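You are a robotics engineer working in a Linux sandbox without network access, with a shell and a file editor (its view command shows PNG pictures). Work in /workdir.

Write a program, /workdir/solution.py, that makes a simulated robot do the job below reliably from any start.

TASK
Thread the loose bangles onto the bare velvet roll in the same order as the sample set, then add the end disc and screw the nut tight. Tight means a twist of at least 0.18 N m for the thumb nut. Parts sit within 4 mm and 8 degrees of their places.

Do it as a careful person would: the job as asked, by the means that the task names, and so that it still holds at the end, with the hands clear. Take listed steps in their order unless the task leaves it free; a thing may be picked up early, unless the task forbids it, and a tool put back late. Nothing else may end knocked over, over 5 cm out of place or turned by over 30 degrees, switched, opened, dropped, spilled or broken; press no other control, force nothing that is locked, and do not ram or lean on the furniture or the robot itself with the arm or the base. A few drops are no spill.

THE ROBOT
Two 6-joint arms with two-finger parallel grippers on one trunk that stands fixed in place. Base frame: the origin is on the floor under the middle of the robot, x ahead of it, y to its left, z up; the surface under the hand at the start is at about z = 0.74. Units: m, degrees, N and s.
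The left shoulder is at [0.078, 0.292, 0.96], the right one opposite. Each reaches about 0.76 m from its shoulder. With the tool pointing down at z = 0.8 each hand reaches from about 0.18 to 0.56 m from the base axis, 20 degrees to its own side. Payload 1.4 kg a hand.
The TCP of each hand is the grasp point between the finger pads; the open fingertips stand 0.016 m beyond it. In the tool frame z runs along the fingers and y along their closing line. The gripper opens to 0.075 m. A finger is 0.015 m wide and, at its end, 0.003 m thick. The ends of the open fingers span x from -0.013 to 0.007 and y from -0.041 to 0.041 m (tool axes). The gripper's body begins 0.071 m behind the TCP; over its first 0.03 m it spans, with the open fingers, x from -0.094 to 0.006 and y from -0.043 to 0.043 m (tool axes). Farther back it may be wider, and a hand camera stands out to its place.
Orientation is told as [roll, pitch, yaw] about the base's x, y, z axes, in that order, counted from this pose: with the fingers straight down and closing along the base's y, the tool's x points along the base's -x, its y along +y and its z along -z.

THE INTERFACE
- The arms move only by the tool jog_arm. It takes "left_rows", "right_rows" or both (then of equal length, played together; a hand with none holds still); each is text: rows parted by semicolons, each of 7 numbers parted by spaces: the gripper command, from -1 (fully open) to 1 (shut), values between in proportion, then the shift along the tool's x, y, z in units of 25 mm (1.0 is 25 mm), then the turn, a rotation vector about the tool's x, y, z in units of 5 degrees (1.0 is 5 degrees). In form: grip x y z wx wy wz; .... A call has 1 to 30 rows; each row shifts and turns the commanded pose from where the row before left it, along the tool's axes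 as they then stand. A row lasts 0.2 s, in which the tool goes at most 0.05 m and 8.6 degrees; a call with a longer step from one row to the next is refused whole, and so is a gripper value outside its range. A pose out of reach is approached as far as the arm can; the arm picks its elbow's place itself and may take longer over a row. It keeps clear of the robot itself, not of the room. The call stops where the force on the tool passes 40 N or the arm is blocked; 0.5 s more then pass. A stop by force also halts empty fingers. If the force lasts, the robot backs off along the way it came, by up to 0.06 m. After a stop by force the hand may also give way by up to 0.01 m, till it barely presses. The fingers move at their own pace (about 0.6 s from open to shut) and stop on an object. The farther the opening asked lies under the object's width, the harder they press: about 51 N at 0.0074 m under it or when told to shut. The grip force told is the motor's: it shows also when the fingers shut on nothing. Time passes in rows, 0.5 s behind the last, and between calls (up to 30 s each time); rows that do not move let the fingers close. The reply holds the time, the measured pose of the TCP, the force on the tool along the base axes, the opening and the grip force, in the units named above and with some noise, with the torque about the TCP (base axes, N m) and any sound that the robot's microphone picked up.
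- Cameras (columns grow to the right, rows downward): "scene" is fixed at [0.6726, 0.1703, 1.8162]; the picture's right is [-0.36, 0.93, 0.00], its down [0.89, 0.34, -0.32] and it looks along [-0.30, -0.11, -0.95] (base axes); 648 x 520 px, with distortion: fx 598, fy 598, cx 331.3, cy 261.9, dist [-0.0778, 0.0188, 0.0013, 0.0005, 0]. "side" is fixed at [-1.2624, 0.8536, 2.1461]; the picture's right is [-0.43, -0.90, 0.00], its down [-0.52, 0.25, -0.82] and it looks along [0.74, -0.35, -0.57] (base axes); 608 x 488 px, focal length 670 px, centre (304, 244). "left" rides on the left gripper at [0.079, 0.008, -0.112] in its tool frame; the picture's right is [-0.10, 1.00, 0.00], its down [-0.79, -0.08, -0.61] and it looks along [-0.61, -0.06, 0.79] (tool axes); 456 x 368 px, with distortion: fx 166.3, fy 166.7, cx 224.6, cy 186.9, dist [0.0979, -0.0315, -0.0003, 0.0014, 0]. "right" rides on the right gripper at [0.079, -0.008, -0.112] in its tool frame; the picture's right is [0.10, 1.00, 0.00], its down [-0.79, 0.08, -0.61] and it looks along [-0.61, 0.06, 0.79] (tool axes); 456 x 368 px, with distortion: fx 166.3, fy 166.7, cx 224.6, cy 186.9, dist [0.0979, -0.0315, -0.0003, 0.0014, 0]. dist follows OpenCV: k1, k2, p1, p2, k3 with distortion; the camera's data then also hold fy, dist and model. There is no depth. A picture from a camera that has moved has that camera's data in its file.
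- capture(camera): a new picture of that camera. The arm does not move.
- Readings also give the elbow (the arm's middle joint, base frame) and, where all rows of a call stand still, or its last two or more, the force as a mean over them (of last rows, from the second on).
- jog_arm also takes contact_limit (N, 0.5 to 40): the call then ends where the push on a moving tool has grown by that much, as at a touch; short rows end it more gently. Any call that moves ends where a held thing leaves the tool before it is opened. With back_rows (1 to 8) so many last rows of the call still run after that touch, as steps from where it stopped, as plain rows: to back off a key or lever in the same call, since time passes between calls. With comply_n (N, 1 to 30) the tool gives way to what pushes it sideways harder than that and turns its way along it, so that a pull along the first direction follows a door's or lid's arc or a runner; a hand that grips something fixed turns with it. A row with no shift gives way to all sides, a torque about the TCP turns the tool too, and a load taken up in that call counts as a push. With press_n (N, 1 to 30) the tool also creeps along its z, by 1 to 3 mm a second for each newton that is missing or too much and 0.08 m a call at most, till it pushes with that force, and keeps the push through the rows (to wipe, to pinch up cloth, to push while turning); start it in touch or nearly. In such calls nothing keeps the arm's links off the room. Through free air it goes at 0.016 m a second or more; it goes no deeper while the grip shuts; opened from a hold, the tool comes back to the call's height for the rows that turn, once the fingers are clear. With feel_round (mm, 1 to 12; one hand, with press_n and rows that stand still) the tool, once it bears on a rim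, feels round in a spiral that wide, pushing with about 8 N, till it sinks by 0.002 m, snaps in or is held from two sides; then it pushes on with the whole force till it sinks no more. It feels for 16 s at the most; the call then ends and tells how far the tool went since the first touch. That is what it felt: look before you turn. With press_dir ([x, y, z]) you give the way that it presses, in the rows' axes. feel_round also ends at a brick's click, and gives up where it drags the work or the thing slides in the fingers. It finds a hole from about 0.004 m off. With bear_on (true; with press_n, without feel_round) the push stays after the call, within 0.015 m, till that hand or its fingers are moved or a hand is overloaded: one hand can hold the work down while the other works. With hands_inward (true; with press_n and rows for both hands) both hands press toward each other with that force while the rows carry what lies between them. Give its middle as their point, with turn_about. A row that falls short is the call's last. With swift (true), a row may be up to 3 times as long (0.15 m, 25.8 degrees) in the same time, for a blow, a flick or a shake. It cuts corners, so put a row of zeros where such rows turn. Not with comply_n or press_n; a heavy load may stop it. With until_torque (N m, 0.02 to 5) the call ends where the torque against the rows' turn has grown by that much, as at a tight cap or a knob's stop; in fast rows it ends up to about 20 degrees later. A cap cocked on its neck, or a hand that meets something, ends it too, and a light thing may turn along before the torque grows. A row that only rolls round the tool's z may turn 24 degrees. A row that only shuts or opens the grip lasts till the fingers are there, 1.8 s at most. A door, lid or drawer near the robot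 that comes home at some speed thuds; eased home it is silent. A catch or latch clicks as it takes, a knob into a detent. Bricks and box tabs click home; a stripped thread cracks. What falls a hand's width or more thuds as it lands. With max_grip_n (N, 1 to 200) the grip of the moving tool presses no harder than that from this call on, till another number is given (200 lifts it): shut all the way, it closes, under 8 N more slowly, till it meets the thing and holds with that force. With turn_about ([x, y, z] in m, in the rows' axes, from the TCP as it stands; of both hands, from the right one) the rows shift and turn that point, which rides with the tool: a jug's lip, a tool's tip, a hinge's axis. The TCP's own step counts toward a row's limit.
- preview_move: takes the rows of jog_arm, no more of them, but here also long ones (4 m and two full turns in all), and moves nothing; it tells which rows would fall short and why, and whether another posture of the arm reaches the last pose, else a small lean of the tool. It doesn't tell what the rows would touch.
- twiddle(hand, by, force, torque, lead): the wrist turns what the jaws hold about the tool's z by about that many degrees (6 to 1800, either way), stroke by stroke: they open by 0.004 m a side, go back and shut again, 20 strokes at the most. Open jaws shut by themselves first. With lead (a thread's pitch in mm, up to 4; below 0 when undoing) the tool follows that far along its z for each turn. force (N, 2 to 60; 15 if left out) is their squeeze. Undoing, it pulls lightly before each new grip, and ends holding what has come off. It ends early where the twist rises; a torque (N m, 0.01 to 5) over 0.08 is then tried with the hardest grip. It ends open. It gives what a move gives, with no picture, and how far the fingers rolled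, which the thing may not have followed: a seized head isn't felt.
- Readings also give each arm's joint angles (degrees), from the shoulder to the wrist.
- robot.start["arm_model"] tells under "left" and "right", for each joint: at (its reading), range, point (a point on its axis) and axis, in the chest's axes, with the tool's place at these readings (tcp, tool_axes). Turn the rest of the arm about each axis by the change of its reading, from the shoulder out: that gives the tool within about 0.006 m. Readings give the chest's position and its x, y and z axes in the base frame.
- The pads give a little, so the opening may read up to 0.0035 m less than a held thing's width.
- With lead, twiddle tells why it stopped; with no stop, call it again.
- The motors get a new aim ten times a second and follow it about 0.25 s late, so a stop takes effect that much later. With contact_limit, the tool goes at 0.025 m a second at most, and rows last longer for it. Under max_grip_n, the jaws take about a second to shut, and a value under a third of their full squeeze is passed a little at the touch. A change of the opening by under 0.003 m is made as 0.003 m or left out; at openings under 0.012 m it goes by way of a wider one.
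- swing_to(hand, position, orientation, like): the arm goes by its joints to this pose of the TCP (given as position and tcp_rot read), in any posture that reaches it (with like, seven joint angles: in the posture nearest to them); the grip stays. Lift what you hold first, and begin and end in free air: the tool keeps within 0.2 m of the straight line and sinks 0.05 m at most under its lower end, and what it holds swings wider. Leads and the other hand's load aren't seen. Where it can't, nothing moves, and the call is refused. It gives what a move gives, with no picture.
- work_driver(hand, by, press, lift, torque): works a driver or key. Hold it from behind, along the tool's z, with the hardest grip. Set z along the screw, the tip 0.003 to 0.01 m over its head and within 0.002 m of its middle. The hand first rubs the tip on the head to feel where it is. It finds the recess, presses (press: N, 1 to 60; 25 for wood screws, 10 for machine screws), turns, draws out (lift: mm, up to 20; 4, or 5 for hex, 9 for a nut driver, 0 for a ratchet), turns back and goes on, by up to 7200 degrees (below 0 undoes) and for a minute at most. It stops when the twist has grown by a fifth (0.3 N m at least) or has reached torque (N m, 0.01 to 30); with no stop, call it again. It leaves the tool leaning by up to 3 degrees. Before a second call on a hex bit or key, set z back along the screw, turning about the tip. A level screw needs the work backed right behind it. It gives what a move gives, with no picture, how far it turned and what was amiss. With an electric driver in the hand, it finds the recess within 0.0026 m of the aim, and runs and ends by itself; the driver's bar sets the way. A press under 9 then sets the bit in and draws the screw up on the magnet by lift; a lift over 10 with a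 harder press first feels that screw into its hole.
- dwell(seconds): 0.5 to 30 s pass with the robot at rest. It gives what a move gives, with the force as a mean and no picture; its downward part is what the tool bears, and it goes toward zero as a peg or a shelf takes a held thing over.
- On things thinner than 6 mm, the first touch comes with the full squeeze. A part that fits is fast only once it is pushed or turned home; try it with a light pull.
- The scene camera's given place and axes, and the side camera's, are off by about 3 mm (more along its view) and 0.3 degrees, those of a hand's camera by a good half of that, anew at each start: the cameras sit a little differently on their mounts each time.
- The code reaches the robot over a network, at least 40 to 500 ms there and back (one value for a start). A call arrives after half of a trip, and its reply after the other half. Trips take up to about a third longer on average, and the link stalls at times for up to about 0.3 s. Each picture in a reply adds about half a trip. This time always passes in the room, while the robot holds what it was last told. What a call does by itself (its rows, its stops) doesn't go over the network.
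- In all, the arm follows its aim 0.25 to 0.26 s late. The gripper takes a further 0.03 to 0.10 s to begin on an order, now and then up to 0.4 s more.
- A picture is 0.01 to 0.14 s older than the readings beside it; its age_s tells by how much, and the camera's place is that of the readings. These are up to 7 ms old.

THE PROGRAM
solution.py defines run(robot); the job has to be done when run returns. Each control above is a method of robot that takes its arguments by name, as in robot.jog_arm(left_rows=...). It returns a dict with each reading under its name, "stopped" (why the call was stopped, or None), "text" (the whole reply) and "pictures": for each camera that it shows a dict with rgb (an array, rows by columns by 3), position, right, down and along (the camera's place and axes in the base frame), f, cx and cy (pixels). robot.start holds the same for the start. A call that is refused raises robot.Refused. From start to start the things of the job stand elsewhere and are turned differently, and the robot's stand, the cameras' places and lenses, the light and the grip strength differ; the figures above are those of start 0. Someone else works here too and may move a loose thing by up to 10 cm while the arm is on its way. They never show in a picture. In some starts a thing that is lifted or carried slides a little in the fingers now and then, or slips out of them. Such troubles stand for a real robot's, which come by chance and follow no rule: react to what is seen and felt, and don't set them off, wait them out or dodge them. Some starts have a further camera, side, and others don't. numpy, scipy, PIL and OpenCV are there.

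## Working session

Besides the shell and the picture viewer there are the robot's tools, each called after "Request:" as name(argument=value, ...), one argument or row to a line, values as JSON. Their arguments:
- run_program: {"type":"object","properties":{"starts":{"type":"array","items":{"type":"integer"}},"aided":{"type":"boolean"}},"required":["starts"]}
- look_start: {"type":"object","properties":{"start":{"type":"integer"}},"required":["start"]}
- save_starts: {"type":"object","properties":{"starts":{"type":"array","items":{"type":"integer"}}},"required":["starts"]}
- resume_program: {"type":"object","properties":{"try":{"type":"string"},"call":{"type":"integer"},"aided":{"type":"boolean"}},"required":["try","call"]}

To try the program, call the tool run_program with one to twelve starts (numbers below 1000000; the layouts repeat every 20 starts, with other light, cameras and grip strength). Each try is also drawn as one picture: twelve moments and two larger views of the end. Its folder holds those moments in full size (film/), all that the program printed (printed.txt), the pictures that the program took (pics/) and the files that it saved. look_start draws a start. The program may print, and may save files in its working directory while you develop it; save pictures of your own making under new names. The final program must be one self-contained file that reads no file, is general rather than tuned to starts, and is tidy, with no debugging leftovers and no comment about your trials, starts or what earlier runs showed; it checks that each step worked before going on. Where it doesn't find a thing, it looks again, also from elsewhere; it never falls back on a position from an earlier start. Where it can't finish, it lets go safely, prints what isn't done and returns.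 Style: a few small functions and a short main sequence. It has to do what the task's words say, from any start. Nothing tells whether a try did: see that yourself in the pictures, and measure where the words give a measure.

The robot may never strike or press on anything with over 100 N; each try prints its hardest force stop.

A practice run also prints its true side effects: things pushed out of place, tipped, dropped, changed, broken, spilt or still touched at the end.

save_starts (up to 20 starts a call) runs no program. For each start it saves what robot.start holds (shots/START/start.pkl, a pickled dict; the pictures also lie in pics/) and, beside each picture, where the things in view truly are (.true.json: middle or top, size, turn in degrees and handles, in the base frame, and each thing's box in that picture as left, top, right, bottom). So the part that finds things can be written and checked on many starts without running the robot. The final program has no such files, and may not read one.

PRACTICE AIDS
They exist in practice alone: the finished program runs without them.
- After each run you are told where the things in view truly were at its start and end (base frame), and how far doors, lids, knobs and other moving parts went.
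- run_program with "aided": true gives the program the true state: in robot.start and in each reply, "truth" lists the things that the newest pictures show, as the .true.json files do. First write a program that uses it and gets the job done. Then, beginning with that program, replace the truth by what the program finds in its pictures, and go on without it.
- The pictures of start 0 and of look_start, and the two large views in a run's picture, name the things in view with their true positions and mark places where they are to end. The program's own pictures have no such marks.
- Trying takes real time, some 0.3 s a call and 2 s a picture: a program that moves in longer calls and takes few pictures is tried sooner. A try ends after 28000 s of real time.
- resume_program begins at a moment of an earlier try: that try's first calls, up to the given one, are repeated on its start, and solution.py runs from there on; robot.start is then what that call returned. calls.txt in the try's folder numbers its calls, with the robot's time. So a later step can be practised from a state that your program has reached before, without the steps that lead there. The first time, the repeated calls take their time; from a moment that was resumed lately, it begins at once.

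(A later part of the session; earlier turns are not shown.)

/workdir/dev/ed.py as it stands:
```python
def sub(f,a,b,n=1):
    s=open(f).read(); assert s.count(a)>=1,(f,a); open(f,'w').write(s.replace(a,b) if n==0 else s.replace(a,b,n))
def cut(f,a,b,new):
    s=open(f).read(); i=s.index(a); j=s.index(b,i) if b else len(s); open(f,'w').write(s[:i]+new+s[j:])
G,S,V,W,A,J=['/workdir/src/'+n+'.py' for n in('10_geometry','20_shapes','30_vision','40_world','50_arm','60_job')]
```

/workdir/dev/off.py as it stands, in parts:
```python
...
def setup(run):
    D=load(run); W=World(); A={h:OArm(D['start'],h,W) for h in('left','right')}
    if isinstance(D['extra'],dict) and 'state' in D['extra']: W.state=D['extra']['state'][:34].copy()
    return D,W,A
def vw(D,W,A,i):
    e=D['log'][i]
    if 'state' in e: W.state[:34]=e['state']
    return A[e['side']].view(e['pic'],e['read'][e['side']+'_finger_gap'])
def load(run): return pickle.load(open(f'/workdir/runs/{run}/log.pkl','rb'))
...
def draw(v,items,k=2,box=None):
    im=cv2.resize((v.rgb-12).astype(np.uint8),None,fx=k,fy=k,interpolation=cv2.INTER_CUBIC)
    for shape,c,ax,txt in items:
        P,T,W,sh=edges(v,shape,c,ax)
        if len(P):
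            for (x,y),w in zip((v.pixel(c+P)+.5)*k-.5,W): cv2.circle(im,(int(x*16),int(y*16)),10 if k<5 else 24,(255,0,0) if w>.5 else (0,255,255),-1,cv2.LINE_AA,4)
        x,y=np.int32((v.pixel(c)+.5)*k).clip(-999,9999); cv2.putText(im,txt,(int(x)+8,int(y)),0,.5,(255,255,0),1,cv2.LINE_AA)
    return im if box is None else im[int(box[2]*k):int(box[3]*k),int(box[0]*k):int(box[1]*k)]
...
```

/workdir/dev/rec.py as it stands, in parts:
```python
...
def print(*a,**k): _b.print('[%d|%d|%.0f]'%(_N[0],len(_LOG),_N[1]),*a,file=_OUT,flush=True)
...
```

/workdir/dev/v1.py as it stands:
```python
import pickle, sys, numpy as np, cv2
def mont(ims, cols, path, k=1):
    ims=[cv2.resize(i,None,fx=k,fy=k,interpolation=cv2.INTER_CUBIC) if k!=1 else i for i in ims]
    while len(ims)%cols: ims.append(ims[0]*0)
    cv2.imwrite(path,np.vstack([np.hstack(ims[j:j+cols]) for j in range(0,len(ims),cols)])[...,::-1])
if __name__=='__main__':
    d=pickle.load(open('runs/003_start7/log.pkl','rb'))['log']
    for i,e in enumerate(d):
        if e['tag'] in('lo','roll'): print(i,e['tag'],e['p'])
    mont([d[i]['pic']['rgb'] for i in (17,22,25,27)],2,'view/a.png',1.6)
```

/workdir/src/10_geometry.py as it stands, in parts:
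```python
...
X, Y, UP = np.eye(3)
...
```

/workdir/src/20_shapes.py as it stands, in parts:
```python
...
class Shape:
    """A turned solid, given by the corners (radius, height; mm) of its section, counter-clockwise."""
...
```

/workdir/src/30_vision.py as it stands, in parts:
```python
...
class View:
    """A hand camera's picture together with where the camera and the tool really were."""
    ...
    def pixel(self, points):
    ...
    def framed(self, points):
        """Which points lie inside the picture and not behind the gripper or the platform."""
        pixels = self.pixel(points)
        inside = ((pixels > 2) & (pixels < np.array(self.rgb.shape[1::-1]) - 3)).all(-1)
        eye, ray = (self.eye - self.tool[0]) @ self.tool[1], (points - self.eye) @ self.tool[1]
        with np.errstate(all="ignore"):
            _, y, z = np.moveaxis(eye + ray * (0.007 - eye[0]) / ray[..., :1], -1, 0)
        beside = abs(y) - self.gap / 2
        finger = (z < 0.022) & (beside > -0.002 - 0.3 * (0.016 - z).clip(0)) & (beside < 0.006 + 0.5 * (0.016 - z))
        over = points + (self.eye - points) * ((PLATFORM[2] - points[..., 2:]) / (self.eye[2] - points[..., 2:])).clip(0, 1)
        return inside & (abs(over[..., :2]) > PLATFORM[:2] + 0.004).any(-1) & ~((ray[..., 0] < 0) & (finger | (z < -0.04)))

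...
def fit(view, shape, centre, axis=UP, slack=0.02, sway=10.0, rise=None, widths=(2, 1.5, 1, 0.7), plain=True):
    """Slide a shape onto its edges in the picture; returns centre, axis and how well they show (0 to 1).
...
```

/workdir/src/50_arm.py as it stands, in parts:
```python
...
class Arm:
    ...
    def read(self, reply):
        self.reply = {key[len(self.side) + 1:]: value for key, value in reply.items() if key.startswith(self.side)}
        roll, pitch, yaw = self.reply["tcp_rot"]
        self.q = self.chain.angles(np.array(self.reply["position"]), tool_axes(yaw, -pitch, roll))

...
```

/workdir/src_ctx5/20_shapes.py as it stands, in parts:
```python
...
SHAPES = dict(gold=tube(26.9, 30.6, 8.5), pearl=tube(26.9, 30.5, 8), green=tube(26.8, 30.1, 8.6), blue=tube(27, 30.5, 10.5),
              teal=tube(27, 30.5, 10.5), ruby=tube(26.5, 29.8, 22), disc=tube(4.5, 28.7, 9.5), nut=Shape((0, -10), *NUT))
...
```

View /workdir/view/b.png

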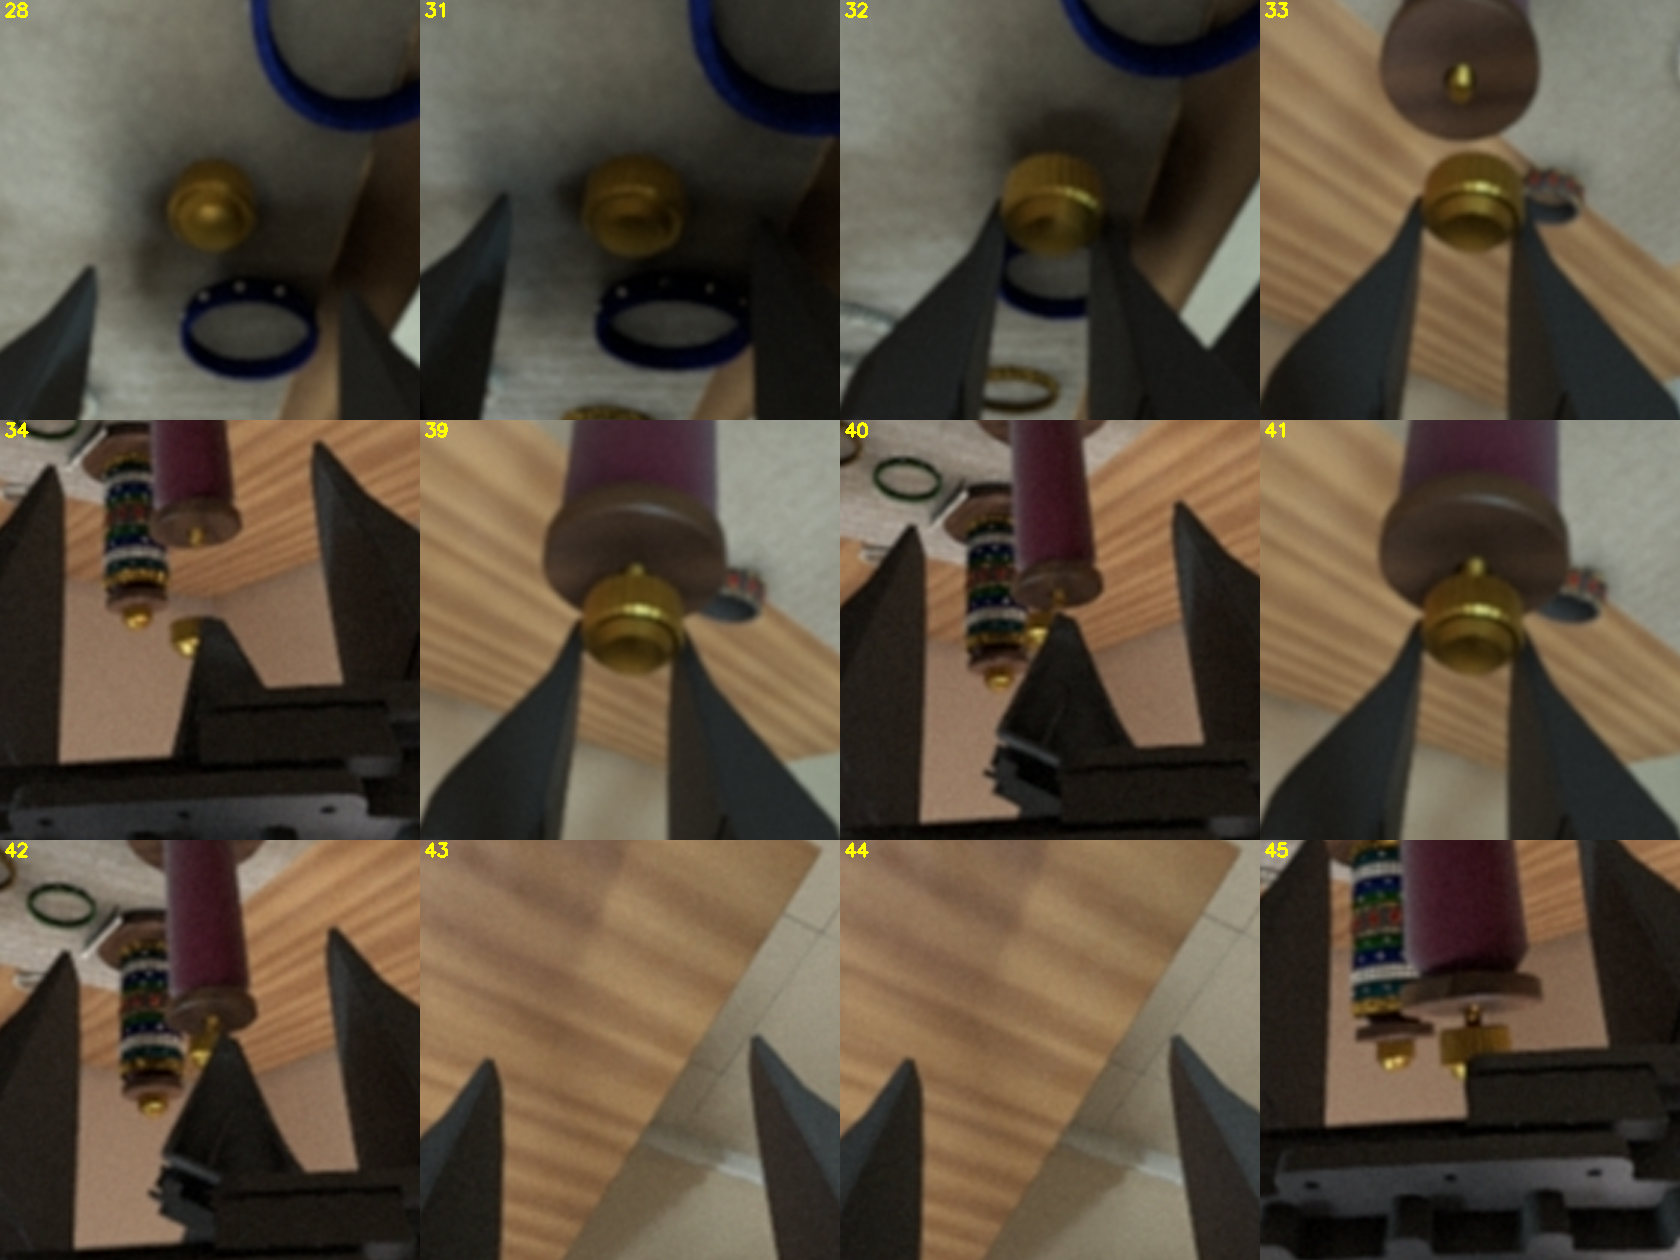

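View /workdir/view/a.png

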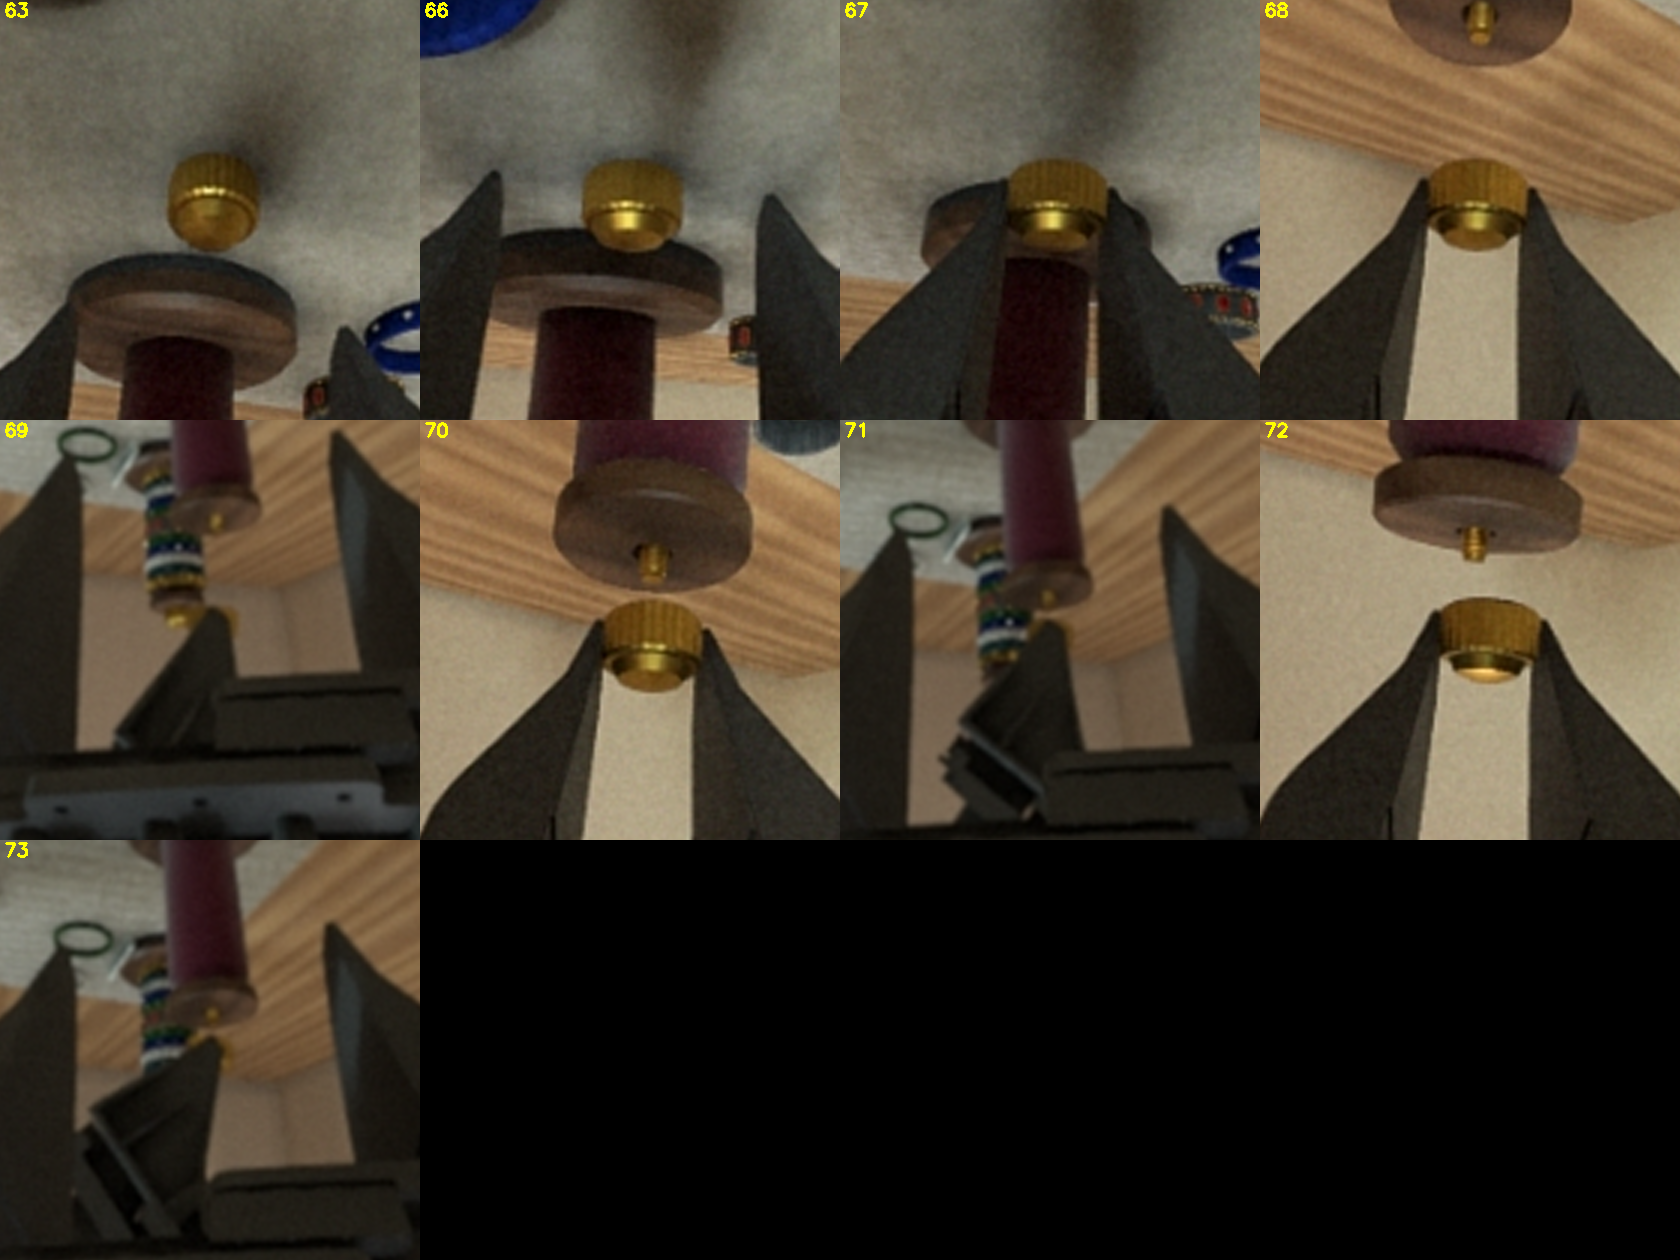

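```bash
cd /workdir && cat > dev/f1.py <<'E'
from off import *
import os
S=[]
for run in sorted(os.listdir('runs')):
    if not run.startswith('025_start3'): continue
    D,W,A=setup(run)
    for i,e in enumerate(D['log']):
        N=e['note']
        for key in('inspect','track','held'):
            s=N.get(key)
            if s and s[0]=='nut' and 'state' in e:
                t=[t for t in e['truth'] or [] if 'nut' in t['name']]
                S.append((run,i,key,s,t[0] if t else None))
from collections import Counter
print(Counter((s[0],s[2]) for s in S))
pickle.dump(S,open('dev/nuts.pkl','wb'))
for s in S: print(s[0][-3:],s[1],s[2],'q%.2f'%s[3][3],s[4] and (np.round((s[3][1]-s[4]['centre'])*1000,1),s[4]['tilt']))
E
python3 dev/f1.py | head -130
```

```text
Counter({('025_start303', 'held'): 19, ('025_start300', 'track'): 9, ('025_start316', 'held'): 9, ('025_start303', 'track'): 7, ('025_start312', 'held'): 7, ('025_start300', 'held'): 6, ('025_start306', 'held'): 6, ('025_start300', 'inspect'): 3, ('025_start303', 'inspect'): 3, ('025_start306', 'track'): 3, ('025_start312', 'track'): 3, ('025_start316', 'track'): 3, ('025_start306', 'inspect'): 1, ('025_start312', 'inspect'): 1, ('025_start316', 'inspect'): 1})
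300 29 inspect q0.55 (array([ 1.4,  0.7, -7.1]), 0)
300 30 track q0.55 (array([ 1.3, -0.3, -3.8]), 0)
300 31 track q0.56 (array([ 1.1, -0.6, -3.6]), 0)
300 32 track q0.59 (array([ 1.9, -1.1, -3.2]), 0)
300 33 held q0.15 (array([ -0.1,  29.8, 110.9]), 0)
300 34 held q0.16 (array([ 30.4,  39.5, 114.9]), 0)
300 40 inspect q0.67 (array([ 2.5,  3.9, -5.9]), 0)
300 41 track q0.64 (array([ 3.7, -0.3, -1.8]), 0)
300 42 track q0.65 (array([ 4.3, -0.7, -2.6]), 0)
300 43 track q0.64 (array([ 4.4, -1.1, -2.6]), 0)
300 44 held q0.20 (array([-30.1, -99.4, 120.2]), 0)
300 45 held q0.42 (array([-32.5, -75.8,  63. ]), 0)
300 49 inspect q0.59 (array([ 4.1, -6.6, -2.2]), 0)
300 50 track q0.55 (array([ 5.2, -0.2, -6.6]), 0)
300 51 track q0.58 (array([ 6. , -0.9, -6.3]), 0)
300 52 track q0.58 (array([ 6.1, -0.8, -6.8]), 0)
300 53 held q0.00 (array([-180. ,  -43.9,   83.3]), 0)
300 54 held q0.01 (array([-182.8,  -36.6,   85.4]), 0)
303 34 inspect q0.62 (array([ 0.7,  1.6, -3.1]), 0)
303 35 track q0.19 (array([-30.9,  49.9,   1.7]), 0)
303 63 inspect q0.61 (array([-2.6,  1.4, -2.4]), 0)
303 64 track q0.69 (array([-2. , -0.8, -1.6]), 0)
303 65 track q0.65 (array([-1.3, -0.5, -2. ]), 0)
303 66 track q0.67 (array([-1.2, -0.3, -2.2]), 0)
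303 67 held q0.44 (array([-1.2, -0.8, -0.5]), 2)
303 68 held q0.45 (array([-0.2, -0.8, -2.3]), 7)
303 70 held q0.53 (array([ 2.4, -4.8, -9.6]), 8)
303 72 held q0.44 (array([ 5.1, -2.9, -6.5]), 12)
303 74 held q0.44 (array([ 5.4, -1.3, -5. ]), 20)
303 76 held q0.44 (array([ 3.8,  2.5, -3.4]), 20)
303 78 held q0.42 (array([ 7.7,  4.2, -3.4]), 31)
303 80 held q0.49 (array([ 9.1,  7.7, -4.2]), 20)
303 82 held q0.46 (array([11.9,  9.5, -3.6]), 21)
303 84 held q0.43 (array([13.6, 12.5, -2.8]), 23)
303 86 held q0.49 (array([13.5, 11. , -2.2]), 23)
303 88 held q0.47 (array([ 6. , 15.5, -1.6]), 23)
303 116 inspect q0.62 (array([-2.3,  2.5, -4.1]), 0)
303 117 track q0.64 (array([-0.7,  0.9, -3. ]), 0)
303 118 track q0.62 (array([-0.4,  1. , -3.1]), 0)
303 119 track q0.64 (array([-0.9,  1. , -3.1]), 0)
303 120 held q0.43 (array([-0.5, -0.4, -1.3]), 2)
303 121 held q0.48 (array([ 2.1, -0. , -3.2]), 5)
303 123 held q0.42 (array([ 2.6,  0.3, -3.4]), 8)
303 125 held q0.48 (array([ 1.8, -0. , -3.5]), 8)
303 127 held q0.47 (array([ 1.8, -0.7, -3.8]), 8)
303 129 held q0.45 (array([ 3. , -0.1, -4.2]), 8)
303 131 held q0.46 (array([ 3. ,  0.3, -4.4]), 8)
306 28 inspect q0.60 (array([-4.9,  5.7, -1.3]), 0)
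306 29 track q0.58 (array([-6.2,  3. , -0.1]), 0)
306 30 track q0.55 (array([-6.5,  2.7, -0. ]), 0)
306 31 track q0.56 (array([-6.4,  2.1,  0.1]), 0)
306 32 held q0.41 (array([-6.7,  5.6, -1.9]), 1)
306 33 held q0.54 (array([ 3.7,  3.4, -5.9]), 0)
306 35 held q0.48 (array([ 2.7,  2.6, -3.9]), 7)
306 37 held q0.51 (array([ 2.4,  1.6, -3.1]), 10)
306 39 held q0.48 (array([ 1.6,  1.2, -2.4]), 10)
306 41 held q0.51 (array([ 1.5,  1.2, -2.8]), 10)
312 28 inspect q0.63 (array([ 1.9, -2.2,  0.2]), 0)
312 29 track q0.59 (array([ 1.2, -1.7,  0.8]), 0)
312 30 track q0.60 (array([ 0.6, -1.2,  1.5]), 0)
312 31 track q0.61 (array([ 0.8, -1.9,  1.3]), 0)
312 32 held q0.41 (array([ 2.4, -3.3,  0.4]), 1)
312 33 held q0.42 (array([ 7.8, -0.1, -2. ]), 4)
312 35 held q0.38 (array([ 5.4, -1.5, -2. ]), 8)
312 37 held q0.38 (array([ 6.3, -2.4, -2.7]), 8)
312 39 held q0.40 (array([ 4.7, -1.9, -2. ]), 1)
312 41 held q0.37 (array([ 5.8, -1.8, -1.1]), 5)
312 43 held q0.40 (array([ 4.5, -1.7, -1.4]), 6)
316 31 inspect q0.61 (array([-9.4,  2.2, -1.7]), 0)
316 32 track q0.61 (array([-8.5,  1.3, -0.6]), 0)
316 33 track q0.63 (array([-8.6,  1.1, -0.3]), 0)
316 34 track q0.64 (array([-8.5,  1.2, -0.2]), 0)
316 35 held q0.45 (array([-7.4,  2. , -0.6]), 1)
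316 36 held q0.40 (array([ 0.4,  2.3, -6.5]), 6)
316 38 held q0.38 (array([  5.1,   5.7, -11.4]), 9)
316 40 held q0.37 (array([ 3.4,  4.6, -7.1]), 15)
316 42 held q0.43 (array([-0.8,  2.2, -7.2]), 2)
316 44 held q0.43 (array([-2.6,  1.1, -6.1]), 8)
316 46 held q0.45 (array([-3.1,  0.3, -4.9]), 9)
316 48 held q0.45 (array([-3.2,  1.1, -5.4]), 9)
316 50 held q0.44 (array([-3.3,  1.2, -5.1]), 10)
```

```bash
cd /workdir && cat > dev/f2.py <<'E'
from off import *
from scipy.optimize import minimize
S=pickle.load(open('dev/nuts.pkl','rb'))
cases=[]; cache={}
for run,i,key,s,t in S:
    if s[3]<.3 or (run.endswith('300') and (key=='held' or i>33)) or (run.endswith('303') and 68<i<100): continue
    if run not in cache: cache={run:setup(run)}
    D,W,A=cache[run]; v=vw(D,W,A,i); v.screens=[]
    cases.append((run,i,key,v,s[1],s[2] if key=='held' else UP))
print(len(cases))
pickle.dump([(r,i,k,v.__dict__|{'world':None},c,a) for r,i,k,v,c,a in cases],open('dev/nutviews.pkl','wb'))
ims=[]
for r,i,k,v,c,a in cases[::3][:16]:
    c2,a2,q=fit(v,SHAPES['nut'],c,a,slack=.003,sway=3 if k=='held' else .5)
    x,y=v.pixel(c2).astype(int); ims.append(draw(v,[(SHAPES['nut'],c2,a2,'')],8,(x-26,x+26,y-26,y+26)))
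mont(ims,4,'view/a.png')
E
rm -f view/*.png; python3 dev/f2.py
```

```text
56
```

View /workdir/view/a.png

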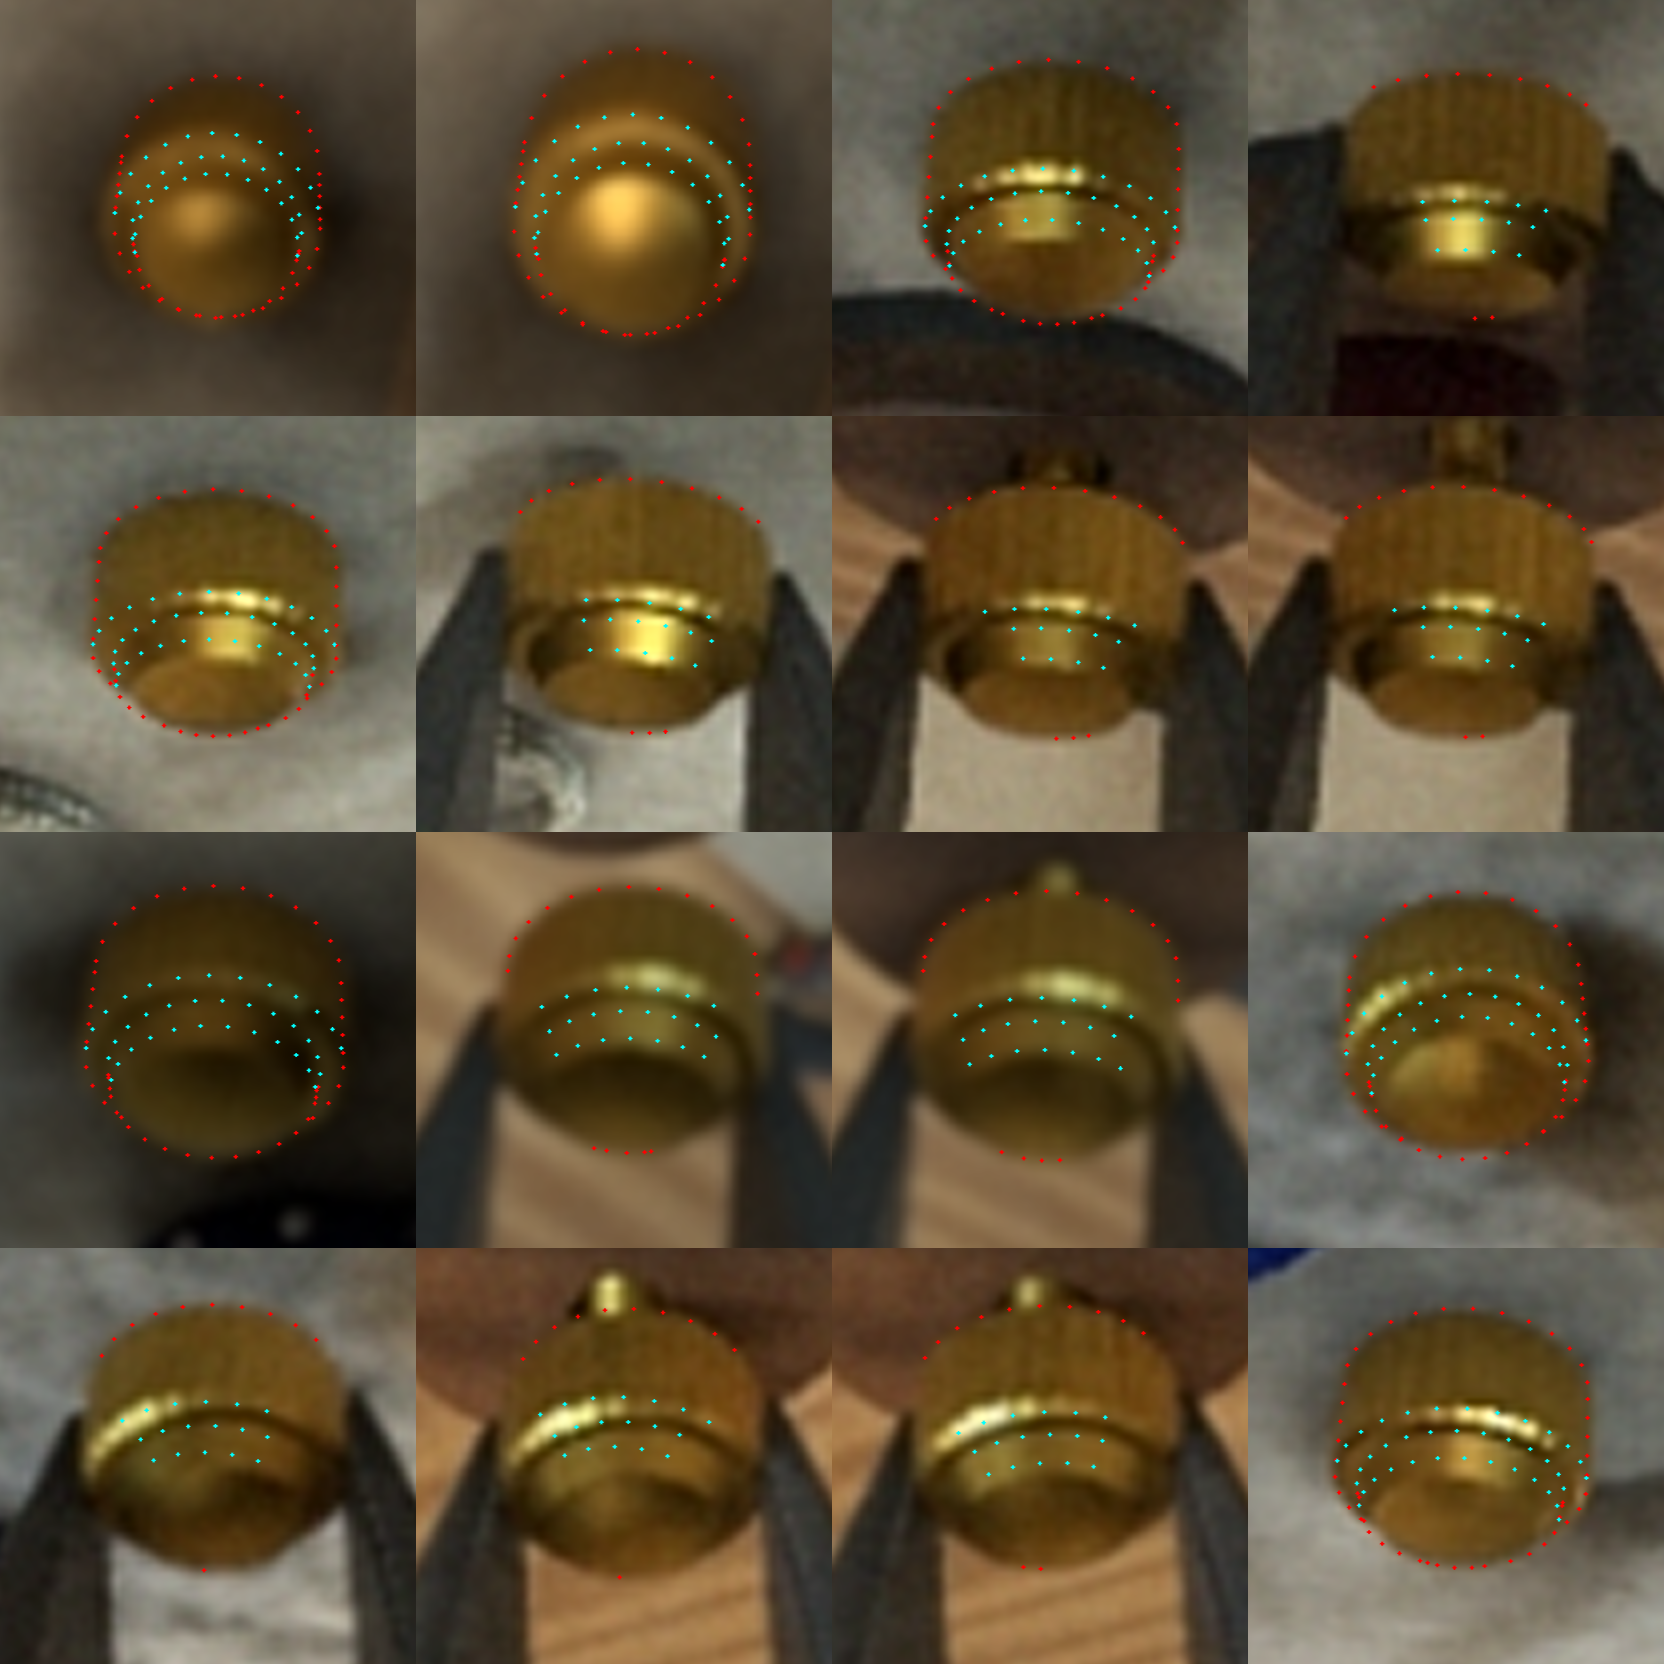

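```bash
cd /workdir && python3 - <<'E'
exec(open('dev/ed.py').read())
sub(V,"""        finger = (z < 0.022) & (beside > -0.002 - 0.3 * (0.016 - z).clip(0)) & (beside < 0.006 + 0.5 * (0.016 - z))
""","""        finger = (z < 0.022) & (beside > -0.002 - 0.3 * (0.016 - z).clip(0)) & (beside < 0.006 + 0.5 * (0.016 - z))
        finger &= abs(eye[1] + ray[..., 1]) > self.gap / 2 + 0.003
""")
E
cat > dev/f3.py <<'E'
from off import *
from scipy.optimize import minimize
C=[]
for r,i,k,d,c,a in pickle.load(open('dev/nutviews.pkl','rb')):
    v=View.__new__(View); v.__dict__=d; C.append((r,i,k,v,c,a))
C=C[::2]
def shape(x): return Shape((0,-10),(14,-10),(14,x[0]),(x[1],x[0]+x[5]),(x[2],x[3]),(0,x[4]))
def score(sh):
    return np.mean([fit(v,sh,c,a,slack=.004,sway=4 if k=='held' else .5,widths=(1.5,1,.7))[2] for r,i,k,v,c,a in C])
print(score(SHAPES['nut']))
x=np.array([3,11.5,9.5,8.5,10,.5]); best=score(shape(x)); print(best)
for step in (1,1,.5,.5):
    for j in range(6):
        for s in(step,-step):
            y=x.copy(); y[j]+=s; b=score(shape(y))
            if b>best: best,x=b,y; break
    print(x,best,flush=True)
sh=shape(x); ims=[]
for r,i,k,v,c,a in C[::2][:12]:
    c2,a2,q=fit(v,sh,c,a,slack=.003,sway=3 if k=='held' else .5)
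    X0,y=v.pixel(c2).astype(int); ims.append(draw(v,[(sh,c2,a2,'%.2f'%q)],7,(X0-26,X0+26,y-26,y+26)))
mont(ims,4,'view/a.png')
E
rm -f view/*.png; time python3 dev/f3.py
```

```text
0.617899708050931
0.6529024225330671
[ 4.  12.5  8.5  8.5 11.   1.5] 0.7354275988372949
[ 3.  12.5  8.5  8.5 10.   1.5] 0.7417037147027302
[ 3.  12.5  8.5  8.5 10.   2. ] 0.742384750080529
[ 3.  12.5  9.   8.  10.   2. ] 0.7439882499183067
real	0m13.255s
user	0m13.168s
sys	0m0.346s
```

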